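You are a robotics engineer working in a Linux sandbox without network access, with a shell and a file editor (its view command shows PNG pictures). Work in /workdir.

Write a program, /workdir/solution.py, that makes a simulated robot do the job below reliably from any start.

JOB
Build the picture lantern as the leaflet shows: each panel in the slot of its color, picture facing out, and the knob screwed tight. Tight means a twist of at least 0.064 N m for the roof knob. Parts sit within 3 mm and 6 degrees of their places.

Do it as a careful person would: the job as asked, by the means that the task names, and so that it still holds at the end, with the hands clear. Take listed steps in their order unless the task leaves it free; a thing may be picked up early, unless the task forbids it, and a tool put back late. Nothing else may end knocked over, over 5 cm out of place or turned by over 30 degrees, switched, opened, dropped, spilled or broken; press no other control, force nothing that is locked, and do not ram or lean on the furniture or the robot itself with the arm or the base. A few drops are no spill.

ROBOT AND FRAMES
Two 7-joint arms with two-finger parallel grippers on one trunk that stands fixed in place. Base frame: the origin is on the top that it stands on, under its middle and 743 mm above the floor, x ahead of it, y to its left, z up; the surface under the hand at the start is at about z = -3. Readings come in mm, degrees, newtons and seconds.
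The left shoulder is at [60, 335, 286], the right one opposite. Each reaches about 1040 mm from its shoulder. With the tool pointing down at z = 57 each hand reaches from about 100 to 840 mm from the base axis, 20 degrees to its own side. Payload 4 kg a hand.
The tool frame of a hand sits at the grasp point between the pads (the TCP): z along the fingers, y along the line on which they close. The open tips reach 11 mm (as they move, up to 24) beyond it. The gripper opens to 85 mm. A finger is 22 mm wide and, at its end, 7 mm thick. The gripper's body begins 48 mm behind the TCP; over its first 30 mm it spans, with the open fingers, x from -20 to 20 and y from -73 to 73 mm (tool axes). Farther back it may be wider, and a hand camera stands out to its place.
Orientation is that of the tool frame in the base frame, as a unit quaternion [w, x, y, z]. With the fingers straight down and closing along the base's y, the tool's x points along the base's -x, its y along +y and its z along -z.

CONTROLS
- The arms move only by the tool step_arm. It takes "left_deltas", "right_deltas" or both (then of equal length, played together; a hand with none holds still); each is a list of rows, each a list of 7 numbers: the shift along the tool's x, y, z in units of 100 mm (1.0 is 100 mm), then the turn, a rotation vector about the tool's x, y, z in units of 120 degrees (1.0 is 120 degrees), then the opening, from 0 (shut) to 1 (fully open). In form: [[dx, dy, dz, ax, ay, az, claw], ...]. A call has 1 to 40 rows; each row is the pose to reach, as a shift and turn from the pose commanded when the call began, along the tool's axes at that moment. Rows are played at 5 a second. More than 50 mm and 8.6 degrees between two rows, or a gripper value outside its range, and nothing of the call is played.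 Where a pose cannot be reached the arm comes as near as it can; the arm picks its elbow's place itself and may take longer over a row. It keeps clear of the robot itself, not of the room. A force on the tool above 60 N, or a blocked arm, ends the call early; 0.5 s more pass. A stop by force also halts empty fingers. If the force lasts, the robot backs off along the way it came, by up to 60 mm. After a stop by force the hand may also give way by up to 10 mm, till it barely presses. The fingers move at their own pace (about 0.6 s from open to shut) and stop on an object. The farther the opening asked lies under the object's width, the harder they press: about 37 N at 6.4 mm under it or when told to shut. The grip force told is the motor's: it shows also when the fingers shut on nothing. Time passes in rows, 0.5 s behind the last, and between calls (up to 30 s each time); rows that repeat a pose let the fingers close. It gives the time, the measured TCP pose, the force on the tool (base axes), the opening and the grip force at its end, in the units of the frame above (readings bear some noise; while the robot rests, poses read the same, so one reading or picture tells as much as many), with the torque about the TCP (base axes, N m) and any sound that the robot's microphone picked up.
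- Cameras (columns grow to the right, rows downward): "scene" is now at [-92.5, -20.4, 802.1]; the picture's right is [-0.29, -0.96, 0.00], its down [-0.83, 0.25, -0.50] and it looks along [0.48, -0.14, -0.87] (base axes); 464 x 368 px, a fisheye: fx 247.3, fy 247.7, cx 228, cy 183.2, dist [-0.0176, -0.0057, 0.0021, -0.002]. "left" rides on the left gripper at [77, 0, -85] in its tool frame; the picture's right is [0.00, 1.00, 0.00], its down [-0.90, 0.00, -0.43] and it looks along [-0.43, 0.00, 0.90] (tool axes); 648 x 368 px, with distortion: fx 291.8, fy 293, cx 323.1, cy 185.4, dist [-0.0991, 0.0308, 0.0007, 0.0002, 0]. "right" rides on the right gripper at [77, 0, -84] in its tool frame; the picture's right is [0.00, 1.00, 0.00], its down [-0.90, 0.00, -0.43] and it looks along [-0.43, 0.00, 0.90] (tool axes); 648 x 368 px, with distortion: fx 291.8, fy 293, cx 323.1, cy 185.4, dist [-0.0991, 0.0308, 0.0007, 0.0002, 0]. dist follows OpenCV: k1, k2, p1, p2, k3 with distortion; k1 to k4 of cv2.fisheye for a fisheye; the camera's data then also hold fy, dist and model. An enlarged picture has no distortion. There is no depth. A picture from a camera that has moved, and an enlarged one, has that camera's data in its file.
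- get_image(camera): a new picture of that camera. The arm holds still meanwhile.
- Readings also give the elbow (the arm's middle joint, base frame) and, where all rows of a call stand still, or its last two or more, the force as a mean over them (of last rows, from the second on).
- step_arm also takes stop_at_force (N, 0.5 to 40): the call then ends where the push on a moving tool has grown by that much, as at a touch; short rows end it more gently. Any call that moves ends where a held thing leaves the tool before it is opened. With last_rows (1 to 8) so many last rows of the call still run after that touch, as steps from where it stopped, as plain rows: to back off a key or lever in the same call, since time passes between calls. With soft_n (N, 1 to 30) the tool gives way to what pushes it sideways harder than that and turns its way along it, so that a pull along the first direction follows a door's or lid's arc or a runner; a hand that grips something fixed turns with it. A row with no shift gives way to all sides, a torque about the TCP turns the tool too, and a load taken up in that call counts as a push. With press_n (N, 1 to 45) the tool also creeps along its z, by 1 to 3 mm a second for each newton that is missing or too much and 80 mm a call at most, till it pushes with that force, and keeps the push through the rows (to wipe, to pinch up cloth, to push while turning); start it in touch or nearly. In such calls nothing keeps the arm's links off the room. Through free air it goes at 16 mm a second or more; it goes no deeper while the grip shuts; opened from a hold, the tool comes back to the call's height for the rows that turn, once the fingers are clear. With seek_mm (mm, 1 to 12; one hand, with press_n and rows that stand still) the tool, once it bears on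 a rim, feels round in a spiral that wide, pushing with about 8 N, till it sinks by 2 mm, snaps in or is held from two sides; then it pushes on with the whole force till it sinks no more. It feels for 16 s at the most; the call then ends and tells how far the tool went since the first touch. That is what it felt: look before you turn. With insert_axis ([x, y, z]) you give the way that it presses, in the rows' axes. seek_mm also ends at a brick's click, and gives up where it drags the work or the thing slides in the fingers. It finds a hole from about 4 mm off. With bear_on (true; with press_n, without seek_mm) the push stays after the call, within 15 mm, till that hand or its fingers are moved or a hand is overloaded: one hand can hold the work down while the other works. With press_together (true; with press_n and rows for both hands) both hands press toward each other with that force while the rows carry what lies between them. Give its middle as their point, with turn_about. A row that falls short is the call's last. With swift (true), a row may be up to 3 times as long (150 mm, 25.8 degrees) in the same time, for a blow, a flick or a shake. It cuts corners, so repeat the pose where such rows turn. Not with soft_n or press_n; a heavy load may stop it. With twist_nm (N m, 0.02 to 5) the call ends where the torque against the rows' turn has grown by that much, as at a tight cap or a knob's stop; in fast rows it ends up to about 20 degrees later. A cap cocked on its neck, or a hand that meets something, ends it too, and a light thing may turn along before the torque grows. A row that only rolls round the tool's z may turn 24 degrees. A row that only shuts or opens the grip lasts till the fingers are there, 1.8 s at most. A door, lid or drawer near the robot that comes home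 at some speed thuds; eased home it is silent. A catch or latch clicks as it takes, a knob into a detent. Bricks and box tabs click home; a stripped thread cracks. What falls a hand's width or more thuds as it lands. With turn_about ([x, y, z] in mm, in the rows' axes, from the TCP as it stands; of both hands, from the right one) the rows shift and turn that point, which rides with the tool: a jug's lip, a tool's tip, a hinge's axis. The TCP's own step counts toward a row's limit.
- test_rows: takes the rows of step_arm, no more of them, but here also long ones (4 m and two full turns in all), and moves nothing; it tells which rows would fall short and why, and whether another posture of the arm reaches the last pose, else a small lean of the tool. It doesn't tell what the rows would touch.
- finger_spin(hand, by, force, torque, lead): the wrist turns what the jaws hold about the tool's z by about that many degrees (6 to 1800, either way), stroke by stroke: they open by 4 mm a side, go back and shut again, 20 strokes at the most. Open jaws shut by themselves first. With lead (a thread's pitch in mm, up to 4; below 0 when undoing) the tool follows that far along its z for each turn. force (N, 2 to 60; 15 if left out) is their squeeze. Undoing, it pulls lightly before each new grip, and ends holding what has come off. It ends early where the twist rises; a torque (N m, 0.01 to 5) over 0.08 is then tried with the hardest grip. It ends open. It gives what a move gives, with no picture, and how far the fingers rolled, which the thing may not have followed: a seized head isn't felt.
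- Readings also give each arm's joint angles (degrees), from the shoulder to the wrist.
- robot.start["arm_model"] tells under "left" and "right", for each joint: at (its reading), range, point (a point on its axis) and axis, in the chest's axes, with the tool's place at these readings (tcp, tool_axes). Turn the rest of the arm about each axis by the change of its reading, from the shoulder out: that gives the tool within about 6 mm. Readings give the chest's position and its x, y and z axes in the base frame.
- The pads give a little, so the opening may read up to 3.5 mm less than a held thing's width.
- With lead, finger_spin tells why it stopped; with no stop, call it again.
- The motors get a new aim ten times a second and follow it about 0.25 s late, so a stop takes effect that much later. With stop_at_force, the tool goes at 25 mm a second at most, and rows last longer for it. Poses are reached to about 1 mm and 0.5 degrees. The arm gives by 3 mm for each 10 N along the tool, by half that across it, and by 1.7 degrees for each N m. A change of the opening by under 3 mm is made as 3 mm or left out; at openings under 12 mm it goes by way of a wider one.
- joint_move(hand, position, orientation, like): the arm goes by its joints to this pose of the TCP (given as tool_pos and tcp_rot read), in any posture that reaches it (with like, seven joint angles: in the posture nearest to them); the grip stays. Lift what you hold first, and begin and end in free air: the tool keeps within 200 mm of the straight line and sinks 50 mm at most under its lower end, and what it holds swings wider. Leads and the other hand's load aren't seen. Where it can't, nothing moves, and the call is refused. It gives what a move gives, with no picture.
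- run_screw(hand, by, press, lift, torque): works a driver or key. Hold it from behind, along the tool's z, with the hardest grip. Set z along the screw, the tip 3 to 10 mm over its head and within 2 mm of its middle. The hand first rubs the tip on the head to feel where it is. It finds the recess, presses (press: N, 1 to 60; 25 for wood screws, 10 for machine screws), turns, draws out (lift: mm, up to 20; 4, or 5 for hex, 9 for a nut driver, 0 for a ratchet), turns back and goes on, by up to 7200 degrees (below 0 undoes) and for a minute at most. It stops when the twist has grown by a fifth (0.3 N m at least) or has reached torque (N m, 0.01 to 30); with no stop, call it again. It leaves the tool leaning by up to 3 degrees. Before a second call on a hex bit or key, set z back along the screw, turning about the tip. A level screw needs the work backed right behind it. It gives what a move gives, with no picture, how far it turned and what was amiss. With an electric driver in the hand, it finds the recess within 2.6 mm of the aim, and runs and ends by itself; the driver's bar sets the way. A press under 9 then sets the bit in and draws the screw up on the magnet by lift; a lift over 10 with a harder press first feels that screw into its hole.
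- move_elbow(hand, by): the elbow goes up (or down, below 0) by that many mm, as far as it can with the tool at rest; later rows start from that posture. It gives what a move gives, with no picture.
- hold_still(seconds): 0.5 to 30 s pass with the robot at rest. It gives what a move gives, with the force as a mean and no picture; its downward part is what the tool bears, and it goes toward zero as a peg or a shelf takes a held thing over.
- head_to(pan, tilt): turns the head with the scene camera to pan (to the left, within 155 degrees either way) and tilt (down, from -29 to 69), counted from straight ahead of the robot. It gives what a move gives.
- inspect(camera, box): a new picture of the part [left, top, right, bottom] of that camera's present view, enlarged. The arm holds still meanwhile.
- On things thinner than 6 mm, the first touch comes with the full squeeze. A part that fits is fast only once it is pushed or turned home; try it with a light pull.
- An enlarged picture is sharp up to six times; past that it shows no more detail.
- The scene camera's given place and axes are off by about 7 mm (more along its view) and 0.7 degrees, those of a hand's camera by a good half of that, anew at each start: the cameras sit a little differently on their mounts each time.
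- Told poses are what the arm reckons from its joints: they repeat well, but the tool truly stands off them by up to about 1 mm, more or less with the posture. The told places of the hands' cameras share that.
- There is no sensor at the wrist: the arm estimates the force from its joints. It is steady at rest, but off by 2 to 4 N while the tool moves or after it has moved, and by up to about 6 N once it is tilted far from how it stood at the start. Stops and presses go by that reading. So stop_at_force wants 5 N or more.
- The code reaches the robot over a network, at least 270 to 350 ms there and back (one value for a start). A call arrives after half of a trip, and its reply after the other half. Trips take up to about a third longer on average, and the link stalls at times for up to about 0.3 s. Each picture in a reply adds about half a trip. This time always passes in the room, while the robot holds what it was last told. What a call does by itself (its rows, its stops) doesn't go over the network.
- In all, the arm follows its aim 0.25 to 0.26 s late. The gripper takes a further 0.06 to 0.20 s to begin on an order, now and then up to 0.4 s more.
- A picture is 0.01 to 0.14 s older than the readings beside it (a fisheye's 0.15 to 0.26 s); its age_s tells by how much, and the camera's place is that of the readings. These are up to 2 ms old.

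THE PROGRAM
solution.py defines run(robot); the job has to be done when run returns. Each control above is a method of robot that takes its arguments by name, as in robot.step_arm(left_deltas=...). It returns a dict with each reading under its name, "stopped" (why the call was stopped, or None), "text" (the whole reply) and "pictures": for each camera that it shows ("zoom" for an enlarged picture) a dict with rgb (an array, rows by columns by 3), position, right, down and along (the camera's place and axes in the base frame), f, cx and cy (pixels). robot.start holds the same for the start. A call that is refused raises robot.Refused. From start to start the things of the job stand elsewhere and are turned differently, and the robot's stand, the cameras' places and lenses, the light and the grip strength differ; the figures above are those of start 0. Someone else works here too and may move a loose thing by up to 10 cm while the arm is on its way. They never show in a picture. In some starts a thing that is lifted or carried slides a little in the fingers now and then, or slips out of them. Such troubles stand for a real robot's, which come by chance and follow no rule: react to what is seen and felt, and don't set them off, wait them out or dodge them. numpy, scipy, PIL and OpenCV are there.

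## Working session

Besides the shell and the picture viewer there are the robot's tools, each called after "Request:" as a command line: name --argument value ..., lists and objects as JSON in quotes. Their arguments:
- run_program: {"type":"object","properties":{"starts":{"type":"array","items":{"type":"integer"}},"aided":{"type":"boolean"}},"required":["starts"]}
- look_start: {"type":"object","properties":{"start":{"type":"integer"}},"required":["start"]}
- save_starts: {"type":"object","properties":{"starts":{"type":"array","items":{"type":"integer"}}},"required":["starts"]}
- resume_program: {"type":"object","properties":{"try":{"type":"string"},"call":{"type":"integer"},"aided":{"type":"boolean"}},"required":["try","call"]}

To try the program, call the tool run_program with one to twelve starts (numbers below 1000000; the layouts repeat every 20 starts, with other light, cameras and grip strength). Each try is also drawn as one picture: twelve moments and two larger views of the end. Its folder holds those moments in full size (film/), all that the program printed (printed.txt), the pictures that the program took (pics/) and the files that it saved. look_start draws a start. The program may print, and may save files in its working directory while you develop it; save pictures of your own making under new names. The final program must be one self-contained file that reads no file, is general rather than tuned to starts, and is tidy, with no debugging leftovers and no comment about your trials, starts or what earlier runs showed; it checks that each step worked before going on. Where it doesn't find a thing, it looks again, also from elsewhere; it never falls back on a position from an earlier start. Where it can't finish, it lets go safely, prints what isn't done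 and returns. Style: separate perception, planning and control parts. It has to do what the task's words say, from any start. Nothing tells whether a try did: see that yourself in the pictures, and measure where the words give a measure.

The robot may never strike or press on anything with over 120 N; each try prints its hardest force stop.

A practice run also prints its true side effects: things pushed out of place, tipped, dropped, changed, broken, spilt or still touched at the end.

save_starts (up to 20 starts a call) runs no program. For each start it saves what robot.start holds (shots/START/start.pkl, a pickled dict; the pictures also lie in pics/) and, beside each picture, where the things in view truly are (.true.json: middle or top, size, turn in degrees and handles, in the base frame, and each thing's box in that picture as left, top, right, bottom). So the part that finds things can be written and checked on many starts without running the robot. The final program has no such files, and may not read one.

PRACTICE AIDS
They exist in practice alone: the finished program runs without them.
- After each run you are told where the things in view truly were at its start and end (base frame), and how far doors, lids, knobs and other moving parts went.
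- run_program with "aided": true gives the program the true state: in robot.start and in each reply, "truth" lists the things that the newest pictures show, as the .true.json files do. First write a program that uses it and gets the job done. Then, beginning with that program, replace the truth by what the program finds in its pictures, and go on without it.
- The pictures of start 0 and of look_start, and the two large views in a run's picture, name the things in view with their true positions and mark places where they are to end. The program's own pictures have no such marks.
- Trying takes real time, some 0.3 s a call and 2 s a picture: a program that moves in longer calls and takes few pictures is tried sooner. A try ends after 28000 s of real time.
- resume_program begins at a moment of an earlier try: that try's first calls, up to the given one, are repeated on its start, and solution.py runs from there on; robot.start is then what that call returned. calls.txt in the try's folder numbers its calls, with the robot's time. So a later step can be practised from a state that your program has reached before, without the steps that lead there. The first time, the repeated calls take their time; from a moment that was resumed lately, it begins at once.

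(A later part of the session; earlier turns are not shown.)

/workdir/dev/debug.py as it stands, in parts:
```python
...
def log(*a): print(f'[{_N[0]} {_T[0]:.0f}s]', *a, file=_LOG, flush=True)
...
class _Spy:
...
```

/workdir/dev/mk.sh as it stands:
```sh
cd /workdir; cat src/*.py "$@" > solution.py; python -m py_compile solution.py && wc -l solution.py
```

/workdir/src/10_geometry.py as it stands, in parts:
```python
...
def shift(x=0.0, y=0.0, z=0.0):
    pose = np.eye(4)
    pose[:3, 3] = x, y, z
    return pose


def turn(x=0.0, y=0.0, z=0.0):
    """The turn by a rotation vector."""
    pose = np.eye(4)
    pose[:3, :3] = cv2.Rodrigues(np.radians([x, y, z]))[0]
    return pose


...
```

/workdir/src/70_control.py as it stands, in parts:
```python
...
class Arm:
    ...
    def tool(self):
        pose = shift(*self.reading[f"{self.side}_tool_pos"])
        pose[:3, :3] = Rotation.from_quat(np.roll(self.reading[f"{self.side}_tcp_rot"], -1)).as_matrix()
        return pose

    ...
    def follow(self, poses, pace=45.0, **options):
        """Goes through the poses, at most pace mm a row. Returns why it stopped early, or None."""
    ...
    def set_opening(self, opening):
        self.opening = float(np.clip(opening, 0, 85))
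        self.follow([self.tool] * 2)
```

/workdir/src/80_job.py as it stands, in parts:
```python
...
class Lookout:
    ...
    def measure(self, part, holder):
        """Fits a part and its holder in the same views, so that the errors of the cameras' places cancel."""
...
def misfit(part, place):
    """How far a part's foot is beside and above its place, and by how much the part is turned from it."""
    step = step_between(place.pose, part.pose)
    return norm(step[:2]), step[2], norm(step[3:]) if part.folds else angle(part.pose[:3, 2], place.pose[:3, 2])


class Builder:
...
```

```bash
cd /workdir; grep -v recognise runs/011_start13/log.txt | cut -c1-200 | head -230
```

```text
[3 4s]    move_elbow {'hand': 'left', 'by': 200} ['left hand out of reach, approached as far as the arm can: row 1'] [ 12  20 -22  88   7  74 145] [441.4, 127.5, 289.4]
[4 10s]   travel left [410. 465. 306.] lean 0 [-7 10 18 96 -3 74 25]
[5 12s]    move_elbow {'hand': 'right', 'by': 200} ['right hand out of reach, approached as far as the arm can: row 1'] [  15   24   25   83  -10   76 -169] [530.1, -342.3, 280.9]
[6 18s]   travel right [ 413. -464.  306.] lean 0 [-20  10   1  96   0  74  22]
[14 30s]   travel left [299. -24. 200.] lean 23 [ 24  30 -24  96 -12  63 110]
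[16 34s]   travel left [ 195. -105.  167.] lean 23 [81 36 -6 87 23 72 44]
[18 39s]   travel left [297. -73. 197.] lean 0 [63 27  6 92 -3 60  4]
[20 43s]   travel left [373.  -1. 167.] lean 23 [ 46  37  20  87 -29  76 -37]
[22 47s]   travel left [251. -50. 200.] lean 23 [ 105   30   39   99    6   61 -103]
[23 47s] calibrate 5 [-1.2   0.69 -3.84 -0.08  0.41  0.38] [275.3 -40.4   6.8] yaw -3.9 tilt 0.0
[24 49s]    move_elbow {'hand': 'left', 'by': 200} ['left hand out of reach, approached as far as the arm can: row 1'] [ 101   29   32   98    9   62 -106] [251.3, -50.4, 200.0]
[25 54s]   travel left [410. 465. 306.] lean 0 [13 12 42 97 -8 75 31]
[27 61s]   travel right [294. -62. 195.] lean 23 [  1  21 -36 114 -14  51 103]
[29 63s]    move_elbow {'hand': 'right', 'by': 200} ['right hand out of reach, approached as far as the arm can: row 1'] [ 12  18 -21 114 -21  53 110] [294.1, -61.9, 195.3]
[30 66s]   travel right [204.  34. 164.] lean 23 [80 30 -3 99 21 67 40]
[32 70s]   travel right [300.  -8. 193.] lean 0 [ 62  20  12 106  -5  55   7]
[34 75s]   travel right [368. -86. 164.] lean 23 [ 43  32  28 100 -31  72 -28]
[36 78s]   travel right [249. -31. 195.] lean 23 [114  19  46 117  13  50 -98]
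[37 78s] calibrate 5 [ 3.56  0.53  4.67  0.43 -0.22  0.08] [275.7 -39.6   6.4] yaw -3.7 tilt 0.0
[38 81s]    move_elbow {'hand': 'right', 'by': 200} ['right hand out of reach, approached as far as the arm can: row 1'] [ 103   17   32  117   19   51 -106] [248.0, -31.7, 195.5]
[40 87s]   travel right [ 413. -464.  306.] lean 0 [ 22  13  53  97 -10  76  33]
[40 87s] head [ 3.25 -2.52  5.18 -0.26 -0.02 -0.29] turn 0.0 | vs truth [-0.3  0.4 -0.5] tilt 0
[67 87s] === transfer tea light
[69 120s]    move_elbow {'hand': 'left', 'by': 200} ['left hand out of reach, approached as far as the arm can: row 1'] [13 12 42 97 -8 75 31] [411.6, 464.9, 305.6]
[70 123s]   travel left [397. 255. 196.] lean 17 [ 32  26  38 103 -21  74  -8]
[72 125s]    move_elbow {'hand': 'left', 'by': 200} ['left hand out of reach, approached as far as the arm can: row 1'] [ 25  24  27 103 -17  72 -13] [398.0, 255.9, 195.9]
[73 129s]   travel left [313.  98. 196.] lean 17 [ 50  22   0 103   8  70  25]
[74 129s] examine tea light [285.9 209.6   6.7] yaw -75.6 tilt 0.3 0.78/0.82 | vs truth [-0.   0.6  0.2] tilt 0
[74 129s] plan left final True w 36 58 pitch 0 leans 0 0 to base [275.2 -39.9  19.4] yaw -108.7 tilt 0.0
[75 144s]   travel left [286. 209.  93.] lean 0 [ 36  17  10 138  -7  25   1]
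[76 144s] confirm [286.  209.4   6.9] yaw -75.5 tilt 0.5 0.82/0.75 | vs truth [0.  0.3 0.4] tilt 0
[79 150s]   guide 1 short [-0.19  0.45 -0.4  -0.1   0.05 -0.  ] F [ 0.1  0.1 -1.8] w 34.9
[80 153s]   travel left [275. -40.  72.] lean 0 [ 61  35   2 108  -2  38  -4]
[81 156s]    move_elbow {'hand': 'right', 'by': 200} ['right hand out of reach, approached as far as the arm can: row 1'] [-5 10 18 96 -3 75 24] [413.4, -463.4, 306.2]
[82 159s]   travel right [ 384. -197.  227.] lean 27 [ 13  20  13 105 -27  74 -43]
[85 159s]   measure tea light [-0.22  0.17 19.97  0.91  1.24  0.  ] ['0.83/0.97', '0.82/0.47'] base [275.4 -40.    6.5] yaw -3.7 tilt 0.0
[86 163s]   guide 1 short [-0.59  0.29 -0.04  0.09 -0.12  0.1 ] F [-0.7  0.8  0.3] w 34.9
[89 163s]   measure tea light [ 0.41 -0.21  7.71 -0.21 -0.03  0.  ] ['0.84/0.96', '0.80/0.40'] base [275.3 -40.    6.6] yaw -3.7 tilt 0.0
[90 172s]   guide 22 short [-0.2   0.14  1.41 -0.08  0.29  0.  ] F [0.6 1.6 3.1] w 34.9
[93 172s]   measure tea light [ 0.08  0.39  0.1  -0.48 -0.7   0.  ] ['0.84/0.95', '0.81/0.39'] base [275.4 -40.    6.5] yaw -3.7 tilt 0.0
[98 178s]   measure tea light [ 0.    0.45 -0.04  0.53  0.09  0.  ] ['0.86/0.97', '0.92/0.80'] base [275.4 -40.1   6.5] yaw -3.8 tilt 0.0
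[99 187s]   travel left [410. 465. 306.] lean 0 [ 7 11 34 97 -6 75 29]
[100 190s]   travel right [ 413. -464.  306.] lean 0 [-7 10 16 96 -3 74 24]
[109 190s] === transfer orange panel
[111 198s]    move_elbow {'hand': 'left', 'by': 200} ['left hand out of reach, approached as far as the arm can: row 1'] [ 7 11 34 97 -6 75 29] [410.6, 465.4, 306.0]
[113 203s]   travel left [490. 135. 226.] lean 17 [ 34  34  32  81 -29  83 -39]
[115 205s]    move_elbow {'hand': 'left', 'by': 200} ['left hand out of reach, approached as far as the arm can: row 1'] [ 32  34  27  81 -27  82 -41] [490.3, 134.5, 226.5]
[116 210s]   travel left [405. -59. 226.] lean 17 [54 42  0 61 10 90 34]
[117 210s]   picture_side -0.102
[117 210s] examine orange panel [401.6  57.    7.2] yaw 175.9 tilt 2.5 0.83/0.80 | vs truth [-0.1  0.2  0.2] tilt 3
[117 210s] plan left final True w 4 26 pitch 0 leans 2 0 to base [311.1 -42.2  10.5] yaw -3.7 tilt 0.0
[118 219s]   travel left [396.  58. 145.] lean 2 [  66   30   38  106  -22   50 -103]
[119 219s] confirm [402.   56.8   7.4] yaw 175.9 tilt 2.9 0.95/0.49 | vs truth [-0.  -0.1  0.4] tilt 3
[122 226s]   guide 1 short [ 0.23  0.41  0.24  0.09 -0.08 -0.08] F [ 0.4  1.5 -1.9] w 4.1
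[123 228s]    move_elbow {'hand': 'left', 'by': 200} ['left hand out of reach, approached as far as the arm can: row 1'] [  45   30    6  108   -2   40 -123] [397.0, 56.6, 112.2]
[124 234s]   travel left [321. -43. 123.] lean 0 [ 29  39 -41  99  31  54  11]
[125 238s]   travel right [ 420. -200.  227.] lean 27 [ 12  25  15  98 -28  78 -42]
[128 238s]   measure orange panel [ 9.88  0.63 29.98  0.02 -0.28  0.67] ['0.87/0.99', '0.88/0.69'] base [275.1 -40.1   6.2] yaw -3.7 tilt 0.0
[129 242s]   guide 1 short [ 1.33  1.   -0.41  0.09 -0.2   0.26] F [-0.2  1.8  0.5] w 4.1
[132 242s]   measure orange panel [ 0.79  0.33 16.23  0.2  -0.06  0.15] ['0.83/0.95', '0.88/0.69'] base [275.1 -40.1   6.3] yaw -3.7 tilt 0.0
[133 246s]   guide 1 short [-0.48 -0.05  0.53  0.2  -0.06 -0.34] F [-0.2  1.5 -0.1] w 4.1
[136 246s]   measure orange panel [-0.06  0.01 17.48  0.06 -0.18 -0.37] ['0.82/0.95', '0.87/0.68'] base [275.1 -40.1   6.3] yaw -3.7 tilt 0.0
[137 256s]    STOP step_arm stopped in row 28 (left hand): the force on the tool changed by as much as was asked; the commanded pose now lies on the row's line, as far along as the tool got
[137 256s]   guide 22 short [-0.13 -0.31  1.48 -0.11  0.14  0.12] F [0.9 2.2 0.8] w 4.1
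[140 256s]   measure orange panel [-0.27  0.1   0.33  0.13  0.4   0.13] ['0.81/0.95', '0.89/0.63'] base [274.9 -40.1   6.4] yaw -3.7 tilt 0.0
[145 263s]   measure orange panel [-0.09 -0.02  0.13  0.1   0.03  0.03] ['0.83/0.98', '0.88/0.80'] base [275.  -40.3   6.3] yaw -3.7 tilt 0.0
[146 268s]    move_elbow {'hand': 'left', 'by': 200} ['left hand out of reach, approached as far as the arm can: row 1'] [52 29 -6 99  3 52 35] [312.0, -43.2, 149.1]
[147 274s]   travel left [410. 465. 306.] lean 0 [ 2 10 28 96 -5 74 27]
[148 277s]   travel right [ 413. -464.  306.] lean 0 [-7 10 16 96 -3 75 24]
[155 277s] === transfer blue panel
[157 286s]   travel right [ 452. -348.  223.] lean 17 [  2  26  19  93 -18  77 -29]
[159 291s]   travel right [ 433. -155.  223.] lean 17 [27 28 -7 87 12 79 26]
[160 291s]   picture_side 0.123
[160 291s] examine blue panel [ 381.2 -257.5    6.7] yaw 176.2 tilt 2.6 0.90/0.72 | vs truth [-0.6  0.5 -0.3] tilt 3
[160 291s] plan right final True w 4 26 pitch 0 leans 3 0 to base [277.2  -4.2  10.3] yaw 86.4 tilt 0.0
[161 296s]   travel right [ 375. -257.  144.] lean 3 [  0  16 -16 125   8  38  65]
[162 296s] confirm [ 382.  -256.6    7.7] yaw 176.0 tilt 2.9 0.90/0.67 | vs truth [-0.   1.9  0.7] tilt 3
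[165 303s]   guide 1 short [ 0.47 -0.32  0.15 -0.    0.    0.08] F [-2.4  1.4 -1. ] w 4.1
[166 307s]   travel right [278.   6. 123.] lean 0 [ 51  26  -8 111   5  43 -66]
[167 311s]   travel left [387. 154. 227.] lean 27 [ 27  22  25 103 -32  75 -44]
[170 311s]   measure blue panel [ 9.9   0.43 29.86 -0.85 -0.07 -0.33] ['0.86/0.91', '0.87/0.71'] base [275.  -40.1   6.1] yaw -3.6 tilt 0.0
[171 316s]   guide 1 short [-0.49 -0.28 -0.63 -0.28  0.17 -0.33] F [-0.2  0.7  1.4] w 4.1
[174 316s]   measure blue panel [-0.27  0.36 16.5  -0.03  0.33 -0.15] ['0.79/0.92', '0.82/0.65'] base [275.  -40.1   6.1] yaw -3.6 tilt 0.0
[175 325s]   guide 22 short [ 0.1   0.27  1.21  0.33 -0.12  0.19] F [ 1.3 -1.1  2.9] w 4.1
[178 325s]   measure blue panel [-0.48  0.38  0.13  0.18 -0.16  0.1 ] ['0.86/0.92', '0.83/0.69'] base [275.7 -39.6   6.6] yaw -3.5 tilt 0.0
[183 332s]   measure blue panel [-0.03  0.14  0.11  0.02 -0.82  0.16] ['0.85/0.93', '0.91/0.69'] base [275.7 -39.6   6.6] yaw -3.5 tilt 0.0
[184 338s]   travel left [410. 465. 306.] lean 0 [ 2 10 28 96 -5 75 27]
[186 344s]   travel right [ 413. -464.  306.] lean 0 [-9 10 14 96 -3 74 24]
[191 344s] === transfer yellow panel
[193 351s]   travel left [497. 235. 225.] lean 17 [ 21  33  28  82 -24  83 -28]
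[195 357s]   travel left [434.  49. 225.] lean 17 [45 35  3 75  8 83 33]
[196 357s]   picture_side -0.102
[196 357s] examine yellow panel [409.  161.3   7.1] yaw 176.1 tilt 3.1 0.91/0.84 | vs truth [-0.2  0.4  0. ] tilt 3
[196 357s] plan left final True w 4 26 pitch 0 leans 3 0 to base [272.9 -75.7  10.6] yaw -93.5 tilt 0.0
[197 362s]   travel left [402. 162. 144.] lean 3 [ 27  20   0 115   2  41  65]
[198 362s] confirm [409.2 160.8   7.2] yaw 176.2 tilt 3.4 0.99/0.65 | vs truth [-0.2 -0.1  0.2] tilt 3
[201 369s]   guide 1 short [-0.58  0.67  0.4   0.   -0.    0.  ] F [ 0.2  2.3 -0.8] w 4.1
[202 374s]   travel left [272. -86. 123.] lean 0 [ 70  33  10  98  -8  49 -52]
[204 379s]   travel right [ 382. -233.  227.] lean 27 [  8  20  14 105 -25  76 -39]
[207 379s]   measure yellow panel [ 9.   -0.69 29.81 -0.16  0.12 -0.08] ['0.74/0.78', '0.90/0.65'] base [275.4 -39.9   6.2] yaw -3.7 tilt 0.0
[208 384s]   guide 1 short [ 0.05 -0.16 -0.19 -0.16  0.12 -0.2 ] F [-0.7  1.2 -1.1] w 4.1
[211 384s]   measure yellow panel [-0.21 -0.09 16.9  -0.13  0.04 -0.19] ['0.78/0.78', '0.89/0.65'] base [275.4 -39.9   6.3] yaw -3.6 tilt 0.0
[212 393s]   guide 22 short [0.28 0.34 1.8  0.21 0.05 0.27] F [-1.6  0.9  4. ] w 4.1
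[215 393s]   measure yellow panel [-0.09  0.18  0.66  0.23  0.08  0.  ] ['0.79/0.74', '0.89/0.67'] base [275.7 -39.9   6.5] yaw -3.4 tilt 0.0
[220 399s]   measure yellow panel [ 0.08  0.16  0.17  0.15 -0.02  0.07] ['0.80/0.81', '0.89/0.68'] base [275.6 -40.    6.5] yaw -3.3 tilt 0.0
[221 408s]   travel left [410. 465. 306.] lean 0 [ 7 10 34 97 -6 74 28]
[222 411s]   travel right [ 413. -464.  306.] lean 0 [-8 10 16 96 -3 74 25]
[225 411s] === transfer green panel
[227 418s]   travel right [ 463. -271.  206.] lean 17 [  8  24  16  99 -23  67 -52]
[229 424s]   travel right [453. -52. 206.] lean 17 [ 35  39 -12  73  16  84  27]
[230 424s]   picture_side -0.092
[230 424s] examine green panel [ 387.8 -151.6    6.6] yaw 178.6 tilt 4.2 0.65/0.62 | vs truth [-0.1  3.6 -0.5] tilt 4
[230 424s] plan right final True w 4 26 pitch 0 leans 4 0 to base [239.3 -38.   10.5] yaw 176.8 tilt 0.0
[231 429s]   travel right [ 381. -144.  144.] lean 4 [ 21  22 -16 115  15  44  42]
[232 429s] confirm [ 388.6 -153.     7.1] yaw 176.1 tilt 4.5 0.89/0.80 | vs truth [0.3 2.1 0. ] tilt 4
[235 436s]   guide 1 short [ 0.33  0.43 -0.34  0.   -0.16  0.  ] F [-0.2  1.5 -0.1] w 4.1
[236 439s]   travel right [229. -37. 123.] lean 0 [ 42  23 -23 121  14  39  13]
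[237 440s]    move_elbow {'hand': 'left', 'by': 200} ['left hand out of reach, approached as far as the arm can: row 1'] [ 7 10 34 97 -6 74 28] [410.3, 465.5, 304.9]
[239 446s]   travel left [256. 154. 227.] lean 27 [ 27  -5  16 134 -32  52 -76]
[242 446s]   measure green panel [11.94 -1.01 29.95 -2.4  -0.44 -2.94] ['0.72/0.90', '0.79/0.86'] base [275.4 -39.8   6.9] yaw -3.2 tilt 0.0
[243 450s]   guide 1 short [-0.73  0.79  0.53  0.25  0.48 -0.34] F [-0.4  1.4 -0.5] w 4.1
[246 450s]   measure green panel [-2.38  0.73 16.    0.3   0.71  2.32] ['0.77/0.85', '0.81/0.69'] base [275.4 -39.6   7.2] yaw -3.2 tilt 0.0
[247 455s]   guide 1 short [-0.14 -0.    0.08 -0.22 -0.48  0.27] F [ 1.4  0.8 -2.1] w 4.1
[250 455s]   measure green panel [-0.07  0.16 17.1  -0.18 -0.24  0.52] ['0.75/0.87', '0.78/0.71'] base [275.4 -39.5   7.2] yaw -3.3 tilt 0.0
[251 465s]   guide 22 short [-0.14 -0.51  0.1  -0.11  0.34  0.05] F [ 0.7 -0.4  1.1] w 4.1
[254 465s]   measure green panel [ 0.   -0.13 -0.26  0.01  0.05 -0.29] ['0.78/0.92', '0.80/0.70'] base [275.3 -39.3   7.2] yaw -3.2 tilt 0.0
[259 471s]   measure green panel [-0.55 -0.22  0.01 -0.09  2.79 -0.08] ['0.76/0.89', '0.87/0.75'] base [275.3 -39.5   7.1] yaw -3.2 tilt 0.0
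[260 478s]   travel left [410. 465. 306.] lean 0 [ 9 11 37 97 -7 75 29]
[261 482s]   travel right [ 413. -464.  306.] lean 0 [-12  10  11  95  -2  75  23]
[262 482s] === transfer roof
[264 488s]   travel right [ 399. -191.  212.] lean 17 [ 18  24   3  97  -9  74 -24]
[266 494s]   travel right [294. -50. 212.] lean 17 [ 42  26 -21  97  16  75  18]
[267 494s] examine roof [ 288.5 -164.9    6. ] yaw 133.5 tilt 0.1 0.70/0.96 | vs truth [ 0.5  1.1 -0.5] tilt 0
[267 494s] plan right final True w 25.4 47.4 pitch 0 leans 0 0 to base [274.8 -39.7  82.1] yaw 176.9 tilt 0.0
[268 500s]   travel right [ 289. -165.  117.] lean 0 [ 26  16 -11 131   5  33   2]
[269 500s] confirm [ 289.  -164.6    6.4] yaw 133.6 tilt 0.1 0.67/0.93 | vs truth [ 1.   1.5 -0.1] tilt 0
[272 506s]   guide 1 short [ 0.1  -0.19 -0.8   0.11 -0.04  0.  ] F [ 0.   0.1 -0.1] w 26.0
[273 509s]   travel right [275. -40. 163.] lean 0 [ 35  20 -24 114  10  48  23]
[274 510s]    move_elbow {'hand': 'left', 'by': 200} ['left hand out of reach, approached as far as the arm can: row 1'] [ 9 10 37 97 -7 75 29] [409.1, 465.8, 306.0]
[275 514s]   travel left [385. 119. 294.] lean 27 [ 36  18  31  95 -32  84 -53]
[278 514s]   measure roof [-1.39 -0.46 24.72  0.64 -0.12 -0.24] ['0.72/0.96', '0.71/0.85'] base [275.2 -39.7   6.7] yaw -3.3 tilt 0.0
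[279 518s]   guide 1 short [-0.27  0.04 -0.67  0.33  0.15  0.17] F [ 0.4  0.4 -1.7] w 26.0
[282 518s]   measure roof [ 0.23  0.36 12.58 -0.39 -0.09  0.3 ] ['0.72/0.96', '0.67/0.84'] base [275.2 -39.8   6.6] yaw -3.4 tilt 0.0
[283 528s]    STOP step_arm stopped in row 26 (right hand): the force on the tool changed by as much as was asked; the commanded pose now lies on the row's line, as far along as the tool got
[283 528s]   guide 22 short [-0.39  0.23  1.27 -0.01 -0.01 -0.18] F [-1.3 -0.3  0.8] w 26.0
[286 528s]   measure roof [ 0.21 -0.38  0.13  0.13 -0.13 -0.11] ['0.71/0.96', '0.70/0.82'] base [275.2 -39.8   6.6] yaw -3.4 tilt 0.0
[291 534s]   measure roof [ 0.14 -0.52 -0.08 -0.04 -0.13 -0.18] ['0.70/0.96', '0.77/0.95'] base [275.3 -39.6   6.8] yaw -3.2 tilt 0.0
[292 539s]    move_elbow {'hand': 'left', 'by': 200} ['left hand out of reach, approached as far as the arm can: row 1'] [ 36  18  31  95 -32  84 -53] [386.0, 118.6, 293.2]
[293 542s]   travel left [410. 465. 306.] lean 0 [ 6 11 33 97 -6 75 28]
[294 547s]   travel right [ 413. -464.  306.] lean 0 [-13  10  10  95  -2  75  23]
[295 547s] === transfer knob
[297 549s]    move_elbow {'hand': 'left', 'by': 200} ['left hand out of reach, approached as far as the arm can: row 1'] [ 6 10 33 97 -6 75 28] [410.1, 465.0, 305.4]
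[299 558s]   travel left [ 340. -256.  195.] lean 17 [ 63  57  19  39 -31  92 -70]
[301 560s]   travel left [ 336. -247.  195.] lean 17 [ 64  53  20  47 -32  87 -72]
[302 560s] examine knob [ 229.2 -296.8    6.6] yaw -5.4 tilt 1.4 0.94/0.85 | vs truth [-1.   0.1 -0.6] tilt 0
[302 560s] plan left final True w 25.5 47.5 pitch 0 leans 1 0 to roof [275.3 -40.1 126.5] yaw -33.4 tilt 0.1
[303 566s]   travel left [ 227. -297.   89.] lean 1 [80 58 10 53 -8 70 -1]
[304 566s] confirm [ 229.4 -297.4    8.1] yaw -5.9 tilt 0.7 0.86/0.84 | vs truth [-0.7 -0.4  1. ] tilt 0
[307 573s]   guide 1 short [ 0.29  0.93  0.2  -0.   -0.   -0.  ] F [ 0.5  0.7 -1.4] w 25.6
[308 576s]   travel left [275. -40. 178.] lean 0 [ 62  24   4 101  -2  55  41]
[309 580s]   travel right [ 384. -198.  337.] lean 27 [  8  13   6  92 -23  90 -54]
[312 580s]   measure knob [-0.47 -0.53 24.95 -2.93 -0.49  0.  ] ['0.73/0.93', '0.85/0.57'] roof [275.5 -40.3  81.2] yaw 176.7 tilt 0.0
[313 584s]   guide 1 short [ 0.87 -0.42 -0.56 -0.09 -0.17 -0.09] F [ 0.   0.9 -0.2] w 25.6
[316 584s]   measure knob [-0.35  0.45 10.57  0.94  0.18  0.  ] ['0.77/0.97', '0.87/0.68'] roof [275.4 -40.2  81.2] yaw 176.7 tilt 0.0
[317 592s]    STOP step_arm stopped in row 23 (left hand): the force on the tool changed by as much as was asked; the commanded pose now lies on the row's line, as far along as the tool got
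[317 592s]   guide 22 short [-0.5  -0.18  8.67  0.29  0.4  -0.08] F [2.  0.4 1. ] w 25.6
[320 592s]   measure knob [-0.02  0.08  8.34 -1.98 -0.09  0.  ] ['0.77/0.97', '0.87/0.56'] roof [275.2 -40.   81.2] yaw 176.5 tilt 0.0
[321 595s]   guide 1 short [-0.24  0.18 -0.47 -0.    0.    0.  ] F [-1.1  0.2 -2. ] w 25.6
[324 595s]   measure knob [-0.06  0.08  8.21 -1.21  0.07  0.  ] ['0.76/0.97', '0.88/0.58'] roof [275.  -39.8  84.4] yaw 176.5 tilt 0.0
[325 599s]   guide 1 short [ 0.23 -0.63  0.21 -0.08 -0.19 -0.  ] F [ 0.6 -0.1 -1.5] w 25.6
[328 599s]   measure knob [ 0.15 -0.57  8.16 -1.24 -0.16  0.  ] ['0.72/0.96', '0.88/0.68'] roof [275.  -41.1  87.7] yaw 176.2 tilt 0.0
[329 603s]   guide 1 short [-0.49  0.14  0.27 -0.03  0.09 -0.09] F [ 0.1  2.7 -2. ] w 25.6
[332 603s]   measure knob [ 0.27 -1.36  7.42 -1.    0.3   0.  ] ['0.63/0.94', '0.86/0.79'] roof [275.2 -42.4  91.8] yaw 175.9 tilt 0.0
[333 606s]   guide 1 short [ 0.3   0.14 -0.76 -0.13 -0.04 -0.02] F [ 0.1  0.8 -1.1] w 25.6
[336 606s]   measure knob [ 0.09 -2.05  8.51  4.58 -0.77  0.  ] ['0.53/0.94', '0.91/0.81'] roof [275.3 -44.8  93.4] yaw 176.6 tilt 0.0
[337 610s]   guide 1 short [ 0.58  0.26  0.34  0.34 -0.25  0.04] F [ 0.6  1.3 -0.2] w 25.6
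[338 616s]   guide 22 short [-0.51 -0.14  0.14 -0.25  0.17 -0.04] F [-0.3  1.7 -1.4] w 25.6
[341 616s]   measure knob [ 0.12  0.28  8.07 -1.45  0.11  0.  ] ['0.72/0.97', '0.91/0.60'] roof [274.9 -43.6  84.9] yaw 176.5 tilt 0.0
[342 620s]   guide 1 short [-0.17  0.11  0.46 -0.16 -0.2   0.08] F [ 0.1  1.  -0.3] w 25.6
[345 620s]   measure knob [ 0.04  0.31  8.21 -1.47  0.64  0.  ] ['0.75/0.97', '0.89/0.56'] roof [274.7 -43.4  88.4] yaw 176.4 tilt 0.0
[346 624s]   guide 1 short [ 0.31  0.42 -0.5   0.06  0.26  0.07] F [ 0.1  0.1 -0.9] w 25.6
[349 624s]   measure knob [-0.32 -0.07  8.56 -1.13 -0.5   0.  ] ['0.73/0.97', '0.89/0.60'] roof [274.7 -43.6  91.1] yaw 176.2 tilt 0.0
[350 627s]   guide 1 short [-0.23 -0.56  0.66  0.19 -0.05 -0.07] F [ 0.1  2.2 -0.7] w 25.6
[353 627s]   measure knob [ 0.16 -0.63  7.78 -0.27  0.21  0.  ] ['0.69/0.96', '0.89/0.69'] roof [274.6 -44.7  94.5] yaw 175.9 tilt 0.0
[354 631s]   guide 1 short [ 0.04 -0.19 -0.52 -0.32  0.13 -0.02] F [ 1.3  1.  -1.4] w 25.6
[357 631s]   measure knob [-0.28 -1.01  9.11  2.9   0.26  0.  ] ['0.59/0.96', '0.86/0.74'] roof [274.4 -45.9  96.3] yaw 176.5 tilt 0.0
[358 635s]   guide 1 short [-0.01 -0.28 -0.11 -0.02 -0.09  0.08] F [-0.1  1.  -1.1] w 25.6
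[359 641s]   guide 22 short [-0.01  0.44 -0.81 -0.02 -0.09  0.08] F [-0.2  1.5 -0.3] w 25.6
[362 641s]   measure knob [-0.39  0.4   8.28 -2.2  -1.04  0.  ] ['0.72/0.97', '0.90/0.63'] roof [273.8 -44.3  86.9] yaw 176.3 tilt 0.0
[363 644s]   guide 1 short [ 0.4  -0.61  1.81  0.   -0.   -0.  ] F [ 0.  -0.7 -1.3] w 25.6
[366 644s]   measure knob [-0.47  0.32  8.26 -2.61 -0.74  0.  ] ['0.73/0.97', '0.88/0.59'] roof [273.9 -45.3  91.6] yaw 176.2 tilt 0.0
[367 648s]   guide 1 short [-0.38  0.91 -0.56  0.13 -0.06 -0.07] F [ 0.7  0.  -2.1] w 25.6
[370 648s]   measure knob [ 0.45 -0.96  7.77 -1.07  0.07  0.  ] ['0.63/0.96', '0.87/0.72'] roof [274.6 -45.9  94.8] yaw 175.7 tilt 0.0
[371 652s]   guide 1 short [-0.02 -0.46 -0.11 -0.04  0.27  0.06] F [ 0.7  0.4 -0.6] w 25.6
[374 652s]   measure knob [ 0.21 -1.58  9.11  3.61  0.69  0.  ] ['0.57/0.94', '0.90/0.78'] roof [274.5 -48.   96.3] yaw 176.5 tilt 0.0
[375 656s]   guide 1 short [ 0.2   0.46 -0.53 -0.05  0.03  0.06] F [-1.2  0.9 -0.9] w 25.6
[378 656s]   measure knob [-0.72  0.39  8.37 -2.95 -0.6   0.  ] ['0.73/0.97', '0.88/0.57'] roof [273.7 -46.5  98.9] yaw 176.2 tilt 0.0
[379 659s]   guide 1 short [-0.24 -0.26  0.34  0.19 -0.29 -0.13] F [ 0.1  0.7 -0.3] w 25.6
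[380 665s]   guide 22 short [-0.06 -0.17  0.15 -0.08  0.03 -0.07] F [-0.9  0.7 -1.3] w 25.6
[383 665s]   measure knob [-0.13 -1.32  8.08 -3.47 -0.26  0.  ] ['0.60/0.95', '0.87/0.80'] roof [273.6 -48.1  90.7] yaw 175.9 tilt 0.0
[384 669s]   guide 1 short [ 0.2 -0.1 -0.   0.   0.   0. ] F [-0.8  1.9 -2.2] w 25.6
[384 669s] PRINT Trying again: the knob did not go in. ['0.60/0.95', '0.87/0.80']
[385 670s]    STOP step_arm stopped in row 3 (left hand): the force on the tool changed by as much as was asked; the commanded pose now lies on the row's line, as far along as the tool got
[388 678s]   travel left [410. 465. 306.] lean 0 [12 11 40 97 -7 75 30]
[389 681s]   travel right [ 413. -464.  306.] lean 0 [-13  10  10  95  -2  75  23]
[390 681s] === transfer knob
[392 687s]   travel right [383. -66. 337.] lean 17 [ 28  24  -5  74  -9  95 -43]
[394 692s]   travel right [214.  56. 337.] lean 17 [ 56  26 -34  74  23  98  31]
[395 692s] examine knob [274.8 -46.4 139.8] yaw 114.5 tilt 6.5 0.92/0.97 | vs truth [-0.   0.9 -0.5] tilt 8
[395 692s] plan right final True w 25.5 47.5 pitch 0 leans 6 0 to roof [273.6 -48.1 135.5] yaw 115.9 tilt 0.0
[396 696s]    move_elbow {'hand': 'right', 'by': 200} ['right hand out of reach, approached as far as the arm can: row 1'] [ 62  24 -23  74  19  97  35] [213.5, 55.4, 338.1]
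[397 699s]   travel right [276. -37. 221.] lean 6 [ 45  18 -14 103   7  66  20]
[398 699s] confirm [275.2 -46.2 140.8] yaw 114.4 tilt 6.5 0.94/0.95 | vs truth [0.4 1.1 0.6] tilt 8
[401 706s]   guide 1 short [ 0.38  0.66  0.54  0.03 -0.11  0.09] F [ 0.2 -0.4 -0.3] w 25.6
[402 707s]   travel right [274. -48. 187.] lean 0 [ 42  16 -13 113   4  52  26]
[403 708s]    move_elbow {'hand': 'left', 'by': 200} ['left hand out of reach, approached as far as the arm can: row 1'] [12 11 40 97 -7 75 30] [409.9, 465.1, 304.3]
[404 712s]   travel left [384. 110. 346.] lean 27 [ 39  17  34  88 -32  92 -58]
[407 712s] PRINT Trying again: the roof is not where it was. ['0.94/0.95', '0.29/0.83']
[408 716s]    STOP step_arm stopped in row 6 (right hand): the force on the tool changed by as much as was asked; the commanded pose now lies on the row's line, as far along as the tool got
[411 720s]    move_elbow {'hand': 'left', 'by': 200} ['left hand out of reach, approached as far as the arm can: row 1'] [ 39  17  34  88 -32  92 -58] [384.3, 110.9, 347.0]
[412 724s]   travel left [410. 465. 306.] lean 0 [11 11 39 97 -7 75 30]
[413 728s]   travel right [ 413. -464.  306.] lean 0 [-4 10 21 96 -4 74 26]
[414 728s] === transfer knob
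[417 735s]   travel right [378. -67. 344.] lean 17 [ 36  22   8  74 -13  97 -38]
[419 740s]   travel right [208.  54. 344.] lean 17 [ 64  24 -21  73  18  98  36]
[420 740s] examine knob [273.3 -48.7 139.8] yaw -33.6 tilt 7.4 0.94/0.96 | vs truth [-0.7  0.8 -0.5] tilt 8
[420 740s] plan right final True w 25.5 47.5 pitch 0 leans 7 0 to roof [273.6 -48.1 135.5] yaw -34.1 tilt 0.0
[421 745s]   travel right [274. -38. 221.] lean 7 [ 46  18 -14 103   8  66  25]
[422 745s] confirm [273.5 -48.2 140.9] yaw -33.8 tilt 7.3 0.95/0.95 | vs truth [-0.5  1.3  0.7] tilt 8
[425 752s]   guide 1 short [-0.63 -0.74  0.04  0.02  0.11  0.01] F [-1.6  1.6  0.8] w 25.6
```

View /workdir/runs/011_start13/film.png

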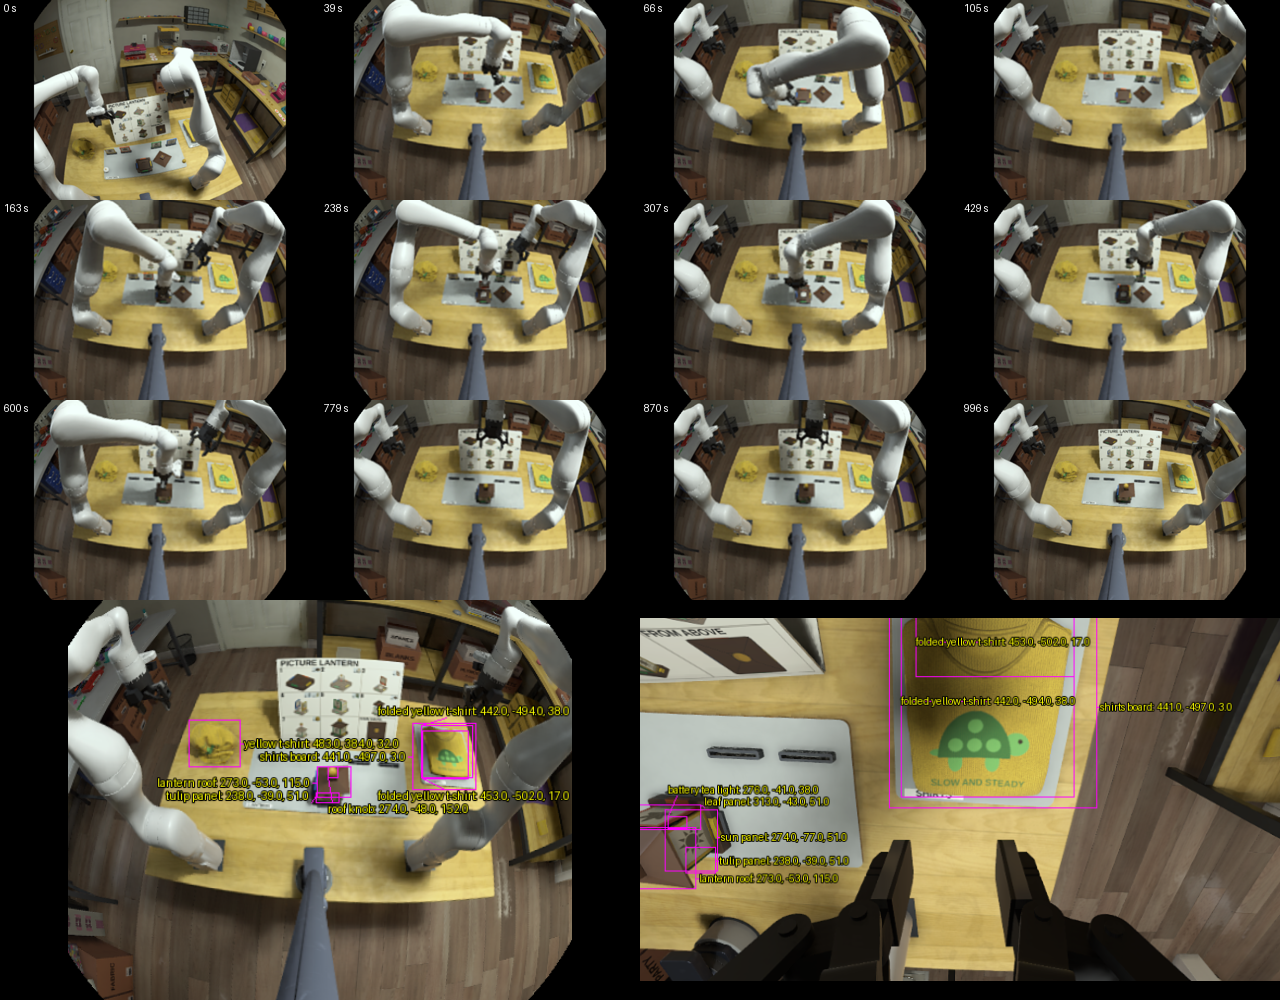

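```bash
cd /workdir; cat > dev/resume.py <<'E'


def resumed(robot, path):
    st = pickle.load(open(path, 'rb'))
    spy = _Spy(robot); spy.start = st['start']
    b = Builder(spy)
    r = spy.hold_still(seconds=0.5)
    for a in b.arms.values():
        a.reading = r; a.camera.correction = st['corr'][a.side]; a.opening = st['openings'][a.side]
    b.lookout.head.correction = st['corr']['scene']
    for p in [b.bench.base] + b.bench.parts: p.pose = st['poses'][p.name]
    b.pending = [p for p in b.bench.parts if p.name in st['pending']]
    _B[0] = b
    return b
E
cat > dev/x.py <<'E'
def run(robot):
    b = resumed(robot, '/workdir/runs/011_start13/state_295_knob.pkl')
    a = b.arms['left']; a.opening = 15.5; k = b.bench.knob; r = b.robot
    k.pose = shift(z=8) @ k.seat.pose
    b.lookout.measure(k, b.bench.roof)
    log(a.tool[:3, 3], a.joints)
    for i in range(7):
        a.reading = o = r.finger_spin(hand='left', by=360, force=15, lead=2.0)
        log('moment', o['left_moment'], o['left_force'], a.width, [k for k in o if not k.startswith(('left', 'right'))])
        b.lookout.measure(k, b.bench.roof)
        if misfit(k, k.seat)[1] < 0.5 and i > 0: break
E
sh dev/mk.sh dev/debug.py dev/resume.py dev/x.py
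```

```text
1418 solution.py
```

Request:
resume_program --try "011_start13" --call 317 --aided true

```text
start 13: the program ran to its end; ended at 800 s after 34 calls; force stops 0; side effects: lantern knob is still touched; picture: runs/012_start13/film.png
truly, at the start (base frame, mm): tulip panel middle [387.0, -153.0, 47.0], turned -94.0 degrees; sun panel middle [407.0, 161.0, 47.0], turned -94.0 degrees; leaf panel middle [400.0, 57.0, 47.0], turned -94.0 degrees; snowflake panel middle [380.0, -258.0, 47.0], turned -94.0 degrees; battery tea light middle [286.0, 209.0, 25.0], turned -119.0 degrees; lantern roof middle [289.0, -166.0, 33.0], turned 43.0 degrees; roof knob middle [230.0, -297.0, 19.0], turned -171.0 degrees; folded yellow t-shirt middle [442.0, -494.0, 38.0], turned -93.0 degrees; folded yellow t-shirt middle [453.0, -502.0, 17.0], turned -95.0 degrees; lantern leaflet middle [579.0, -87.0, 131.0], turned -89.0 degrees; shirts board middle [441.0, -497.0, 3.0], turned -94.0 degrees; lantern board middle [326.0, -44.0, 9.0], turned -94.0 degrees; lantern base middle [276.0, -40.0, 16.0], turned -94.0 degrees; yellow t-shirt middle [483.0, 384.0, 32.0], its own corners (two of the hem, then the upper outer ends) [[485.0, 318.0, 0.0], [484.0, 367.0, 0.0], [585.0, 411.0, 0.0], [407.0, 335.0, 0.0]], the middle of its top edge [501.0, 461.0, 0.0], 19% lying open
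truly, at the end (base frame, mm): tulip panel middle [238.0, -37.0, 51.0], turned -94.0 degrees; sun panel middle [274.0, -76.0, 51.0], turned -4.0 degrees; leaf panel middle [311.0, -42.0, 51.0], turned 86.0 degrees; snowflake panel middle [278.0, -4.0, 51.0], turned 176.0 degrees; lantern roof middle [274.0, -40.0, 108.0], turned 86.0 degrees; roof knob middle [274.0, -40.0, 140.0], turned 177.0 degrees; lantern base middle [276.0, -40.0, 16.0], turned -94.0 degrees; lantern board middle [326.0, -44.0, 9.0], turned -94.0 degrees; lantern leaflet middle [579.0, -87.0, 131.0], turned -89.0 degrees; folded yellow t-shirt middle [442.0, -494.0, 38.0], turned -93.0 degrees; folded yellow t-shirt middle [453.0, -502.0, 17.0], turned -95.0 degrees
```

```bash
cd /workdir; cut -c1-420 runs/012_start13/log.txt; ls runs/012_start13
```

```text
[6 595s]   measure knob [-0.03  0.05  8.2  -1.62  0.04  0.  ] ['0.74/0.97', '0.88/0.64'] roof [275.4 -40.   81. ] yaw 176.6 tilt 0.0
[6 595s] [275.6 -40.7 162.2] [61.2, 24.6, 2.9, 104.2, -2.5, 49.8, 42.1]
[7 620s]    finger_spin {'hand': 'left', 'by': 360, 'force': 15, 'lead': 2.0} ['fingers rolled: 360.0', 'strokes: 3'] [ 16  46 -73 103  48  68 176] [275.8, -38.0, 163.1]
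[7 620s] moment [0.06, -0.15, 0.13] [-0.3, -0.3, -0.7] 38.4 ['stopped', 'text', 'time_s', 'chest position', 'chest axes', 'head pan, tilt', 'fingers rolled', 'strokes', 'truth', 'pictures']
[10 620s]   measure knob [ 0.08 -0.23  6.75 -2.23 -0.47  0.  ] ['0.74/0.95', '0.93/0.90'] roof [275.9 -39.6  81.5] yaw 169.6 tilt 0.0
[11 655s]    finger_spin {'hand': 'left', 'by': 360, 'force': 15, 'lead': 2.0} ['fingers rolled: 360.0', 'strokes: 3'] [ 16  47 -74 102  48  68 175] [276.5, -37.5, 163.5]
[11 655s] moment [0.07, -0.11, -0.08] [-0.2, 0.6, 0.5] 38.4 ['stopped', 'text', 'time_s', 'chest position', 'chest axes', 'head pan, tilt', 'fingers rolled', 'strokes', 'truth', 'pictures']
[14 655s]   measure knob [ 0.08  0.06  5.46 -0.19 -0.3   0.  ] ['0.74/0.94', '0.91/0.90'] roof [276.  -38.5  81.2] yaw 171.3 tilt 0.0
[15 690s]    finger_spin {'hand': 'left', 'by': 360, 'force': 15, 'lead': 2.0} ['fingers rolled: 360.0', 'strokes: 3'] [ 15  47 -75 102  49  69 175] [275.3, -36.4, 164.6]
[15 690s] moment [0.27, 0.0, -0.12] [0.5, -0.8, 0.2] 38.4 ['stopped', 'text', 'time_s', 'chest position', 'chest axes', 'head pan, tilt', 'fingers rolled', 'strokes', 'truth', 'pictures']
[18 690s]   measure knob [ 0.21  0.02  4.11  0.12 -0.75  0.  ] ['0.72/0.94', '0.92/0.91'] roof [275.1 -38.6  81.6] yaw 171.2 tilt 0.0
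[19 725s]    finger_spin {'hand': 'left', 'by': 360, 'force': 15, 'lead': 2.0} ['fingers rolled: 360.0', 'strokes: 3'] [ 15  47 -75 102  49  69 175] [274.6, -36.1, 166.8]
[19 725s] moment [-0.3, 0.03, -0.12] [0.0, 2.3, -0.5] 37.9 ['stopped', 'text', 'time_s', 'chest position', 'chest axes', 'head pan, tilt', 'fingers rolled', 'strokes', 'truth', 'pictures']
[22 725s]   measure knob [-0.12  0.27  2.78  1.49  0.78  0.  ] ['0.75/0.93', '0.92/0.93'] roof [274.5 -37.9  81.7] yaw 171.6 tilt 0.0
[23 759s]    finger_spin {'hand': 'left', 'by': 360, 'force': 15, 'lead': 2.0} ['fingers rolled: 360.0', 'strokes: 3'] [ 15  48 -75 102  48  70 176] [275.1, -36.8, 167.9]
[23 759s] moment [-0.21, 0.27, -0.01] [1.3, 1.2, -0.9] 34.9 ['stopped', 'text', 'time_s', 'chest position', 'chest axes', 'head pan, tilt', 'fingers rolled', 'strokes', 'truth', 'pictures']
[26 759s]   measure knob [0.04 0.05 1.61 0.35 0.06 0.  ] ['0.72/0.95', '0.93/0.90'] roof [275.1 -37.8  81.8] yaw 171.8 tilt 0.0
[27 794s]    STOP finger_spin it turns too hard, or the strokes slip, at about 0.02 N m
[27 794s]    finger_spin {'hand': 'left', 'by': 360, 'force': 15, 'lead': 2.0} ['fingers rolled: 3.0', 'strokes: 3', 'stopped: it turns too hard, or the strokes slip, at about 0.02 N m'] [ 36  27 -32 102  16  55  37] [275.2, -36.8, 176.0]
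[27 794s] moment [-0.01, -0.03, -0.04] [-0.7, -0.3, -1.2] 12.7 ['stopped', 'text', 'time_s', 'chest position', 'chest axes', 'head pan, tilt', 'fingers rolled', 'strokes', 'truth', 'pictures']
[30 794s]   measure knob [ 0.1   0.12  1.87  0.8  -0.59  0.  ] ['0.75/0.95', '0.96/0.78'] roof [276.9 -40.5  81.2] yaw 176.3 tilt 0.0
[31 799s]    STOP finger_spin the jaws are shut, and hold nothing
[31 799s]    finger_spin {'hand': 'left', 'by': 360, 'force': 15, 'lead': 2.0} ['fingers rolled: 0.0', 'strokes: 0', 'stopped: the jaws are shut, and hold nothing'] [ 36  27 -32 102  16  55  37] [275.2, -36.8, 176.0]
[31 799s] moment [0.0, -0.01, -0.04] [-0.6, -0.3, -1.2] 0.0 ['stopped', 'text', 'time_s', 'chest position', 'chest axes', 'head pan, tilt', 'fingers rolled', 'strokes', 'truth', 'pictures']
[34 799s]   measure knob [-0.    0.1   1.8   0.35  0.05  0.  ] ['0.76/0.92', '0.96/0.96'] roof [273.8 -39.8  81.1] yaw 176.4 tilt 0.0
calls.txt
film
film.png
log.txt
pics
printed.txt
solution.py
```

```bash
cd /workdir; cat > dev/x.py <<'E'
def run(robot):
    b = resumed(robot, '/workdir/runs/011_start13/state_295_knob.pkl')
    a = b.arms['left']; a.opening = 15.5; k = b.bench.knob; r = b.robot
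    k.pose = shift(z=8) @ k.seat.pose
    b.lookout.measure(k, b.bench.roof)
    log(_TRUTH['roof knob'])
    def st(t): log(t, a.tool[:3, 3], np.round(a.joints).astype(int), 'M', a.reading['left_moment'], 'F', a.reading['left_force'], a.width)
    st('start')
    T = a.tool
    def roll(a0, a1, dz0, dz1, step=20, **o):
        n = int(np.ceil(abs(a1 - a0) / step))
        poses = [T @ shift(z=z) @ turn(z=q) for q, z in zip(np.linspace(a0, a1, n + 1)[1:], np.linspace(dz0, dz1, n + 1)[1:])]
        return a.follow(poses, **o)
    roll(0, 90, 0, 0.3); st('first')
    a.set_opening(36); st('open')
    for q in (60, 30, 0): roll(q + 30, q, .3, .3); st('free back')
    roll(0, -150, .3, .3); st('free back')
    for q, tw in ((-110, 0.02), (-70, 0.02), (-30, 0.03), (10, 0.04), (50, 0.05)): roll(q - 40, q, .3, .3, twist_nm=tw); st(f'free fwd {tw}')
    roll(50, -150, .3, .3); st('free back')
    z = 0.3
    for i in range(12):
        a.set_opening(15); st('shut')
        s = roll(-150, 90, z, z + 1.25 * 240 / 360, twist_nm=0.08); st('fwd')
        z += 1.25 * 240 / 360
        if s or i % 3 == 0: b.lookout.measure(k, b.bench.roof)
        if s: break
        a.set_opening(36)
        roll(90, -150, z, z)
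    a.reading = r.hold_still(seconds=1); st('still')
    a.set_opening(36); st('open')
    b.lookout.measure(k, b.bench.roof)
    log(_TRUTH['roof knob'])
E
sh dev/mk.sh dev/debug.py dev/resume.py dev/x.py
```

```text
1439 solution.py
```

Request:
resume_program --try "011_start13" --call 317 --aided true

```text
start 13: the program ran to its end; ended at 642 s after 28 calls; force stops 0; side effects: none; picture: runs/013_start13/film.png
truly, at the start (base frame, mm): tulip panel middle [387.0, -153.0, 47.0], turned -94.0 degrees; sun panel middle [407.0, 161.0, 47.0], turned -94.0 degrees; leaf panel middle [400.0, 57.0, 47.0], turned -94.0 degrees; snowflake panel middle [380.0, -258.0, 47.0], turned -94.0 degrees; battery tea light middle [286.0, 209.0, 25.0], turned -119.0 degrees; lantern roof middle [289.0, -166.0, 33.0], turned 43.0 degrees; roof knob middle [230.0, -297.0, 19.0], turned -171.0 degrees; folded yellow t-shirt middle [442.0, -494.0, 38.0], turned -93.0 degrees; folded yellow t-shirt middle [453.0, -502.0, 17.0], turned -95.0 degrees; lantern leaflet middle [579.0, -87.0, 131.0], turned -89.0 degrees; shirts board middle [441.0, -497.0, 3.0], turned -94.0 degrees; lantern board middle [326.0, -44.0, 9.0], turned -94.0 degrees; lantern base middle [276.0, -40.0, 16.0], turned -94.0 degrees; yellow t-shirt middle [483.0, 384.0, 32.0], its own corners (two of the hem, then the upper outer ends) [[485.0, 318.0, 0.0], [484.0, 367.0, 0.0], [585.0, 411.0, 0.0], [407.0, 335.0, 0.0]], the middle of its top edge [501.0, 461.0, 0.0], 19% lying open
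truly, at the end (base frame, mm): tulip panel middle [238.0, -38.0, 51.0], turned -93.0 degrees; sun panel middle [274.0, -78.0, 51.0], turned -3.0 degrees; leaf panel middle [313.0, -43.0, 51.0], turned 87.0 degrees; lantern roof middle [276.0, -40.0, 108.0], turned 84.0 degrees; roof knob middle [276.0, -40.0, 146.0], turned 63.0 degrees; lantern base middle [276.0, -40.0, 16.0], turned -93.0 degrees; lantern board middle [326.0, -44.0, 9.0], turned -94.0 degrees; lantern leaflet middle [579.0, -87.0, 131.0], turned -89.0 degrees; folded yellow t-shirt middle [442.0, -494.0, 38.0], turned -93.0 degrees; folded yellow t-shirt middle [453.0, -502.0, 17.0], turned -95.0 degrees
```

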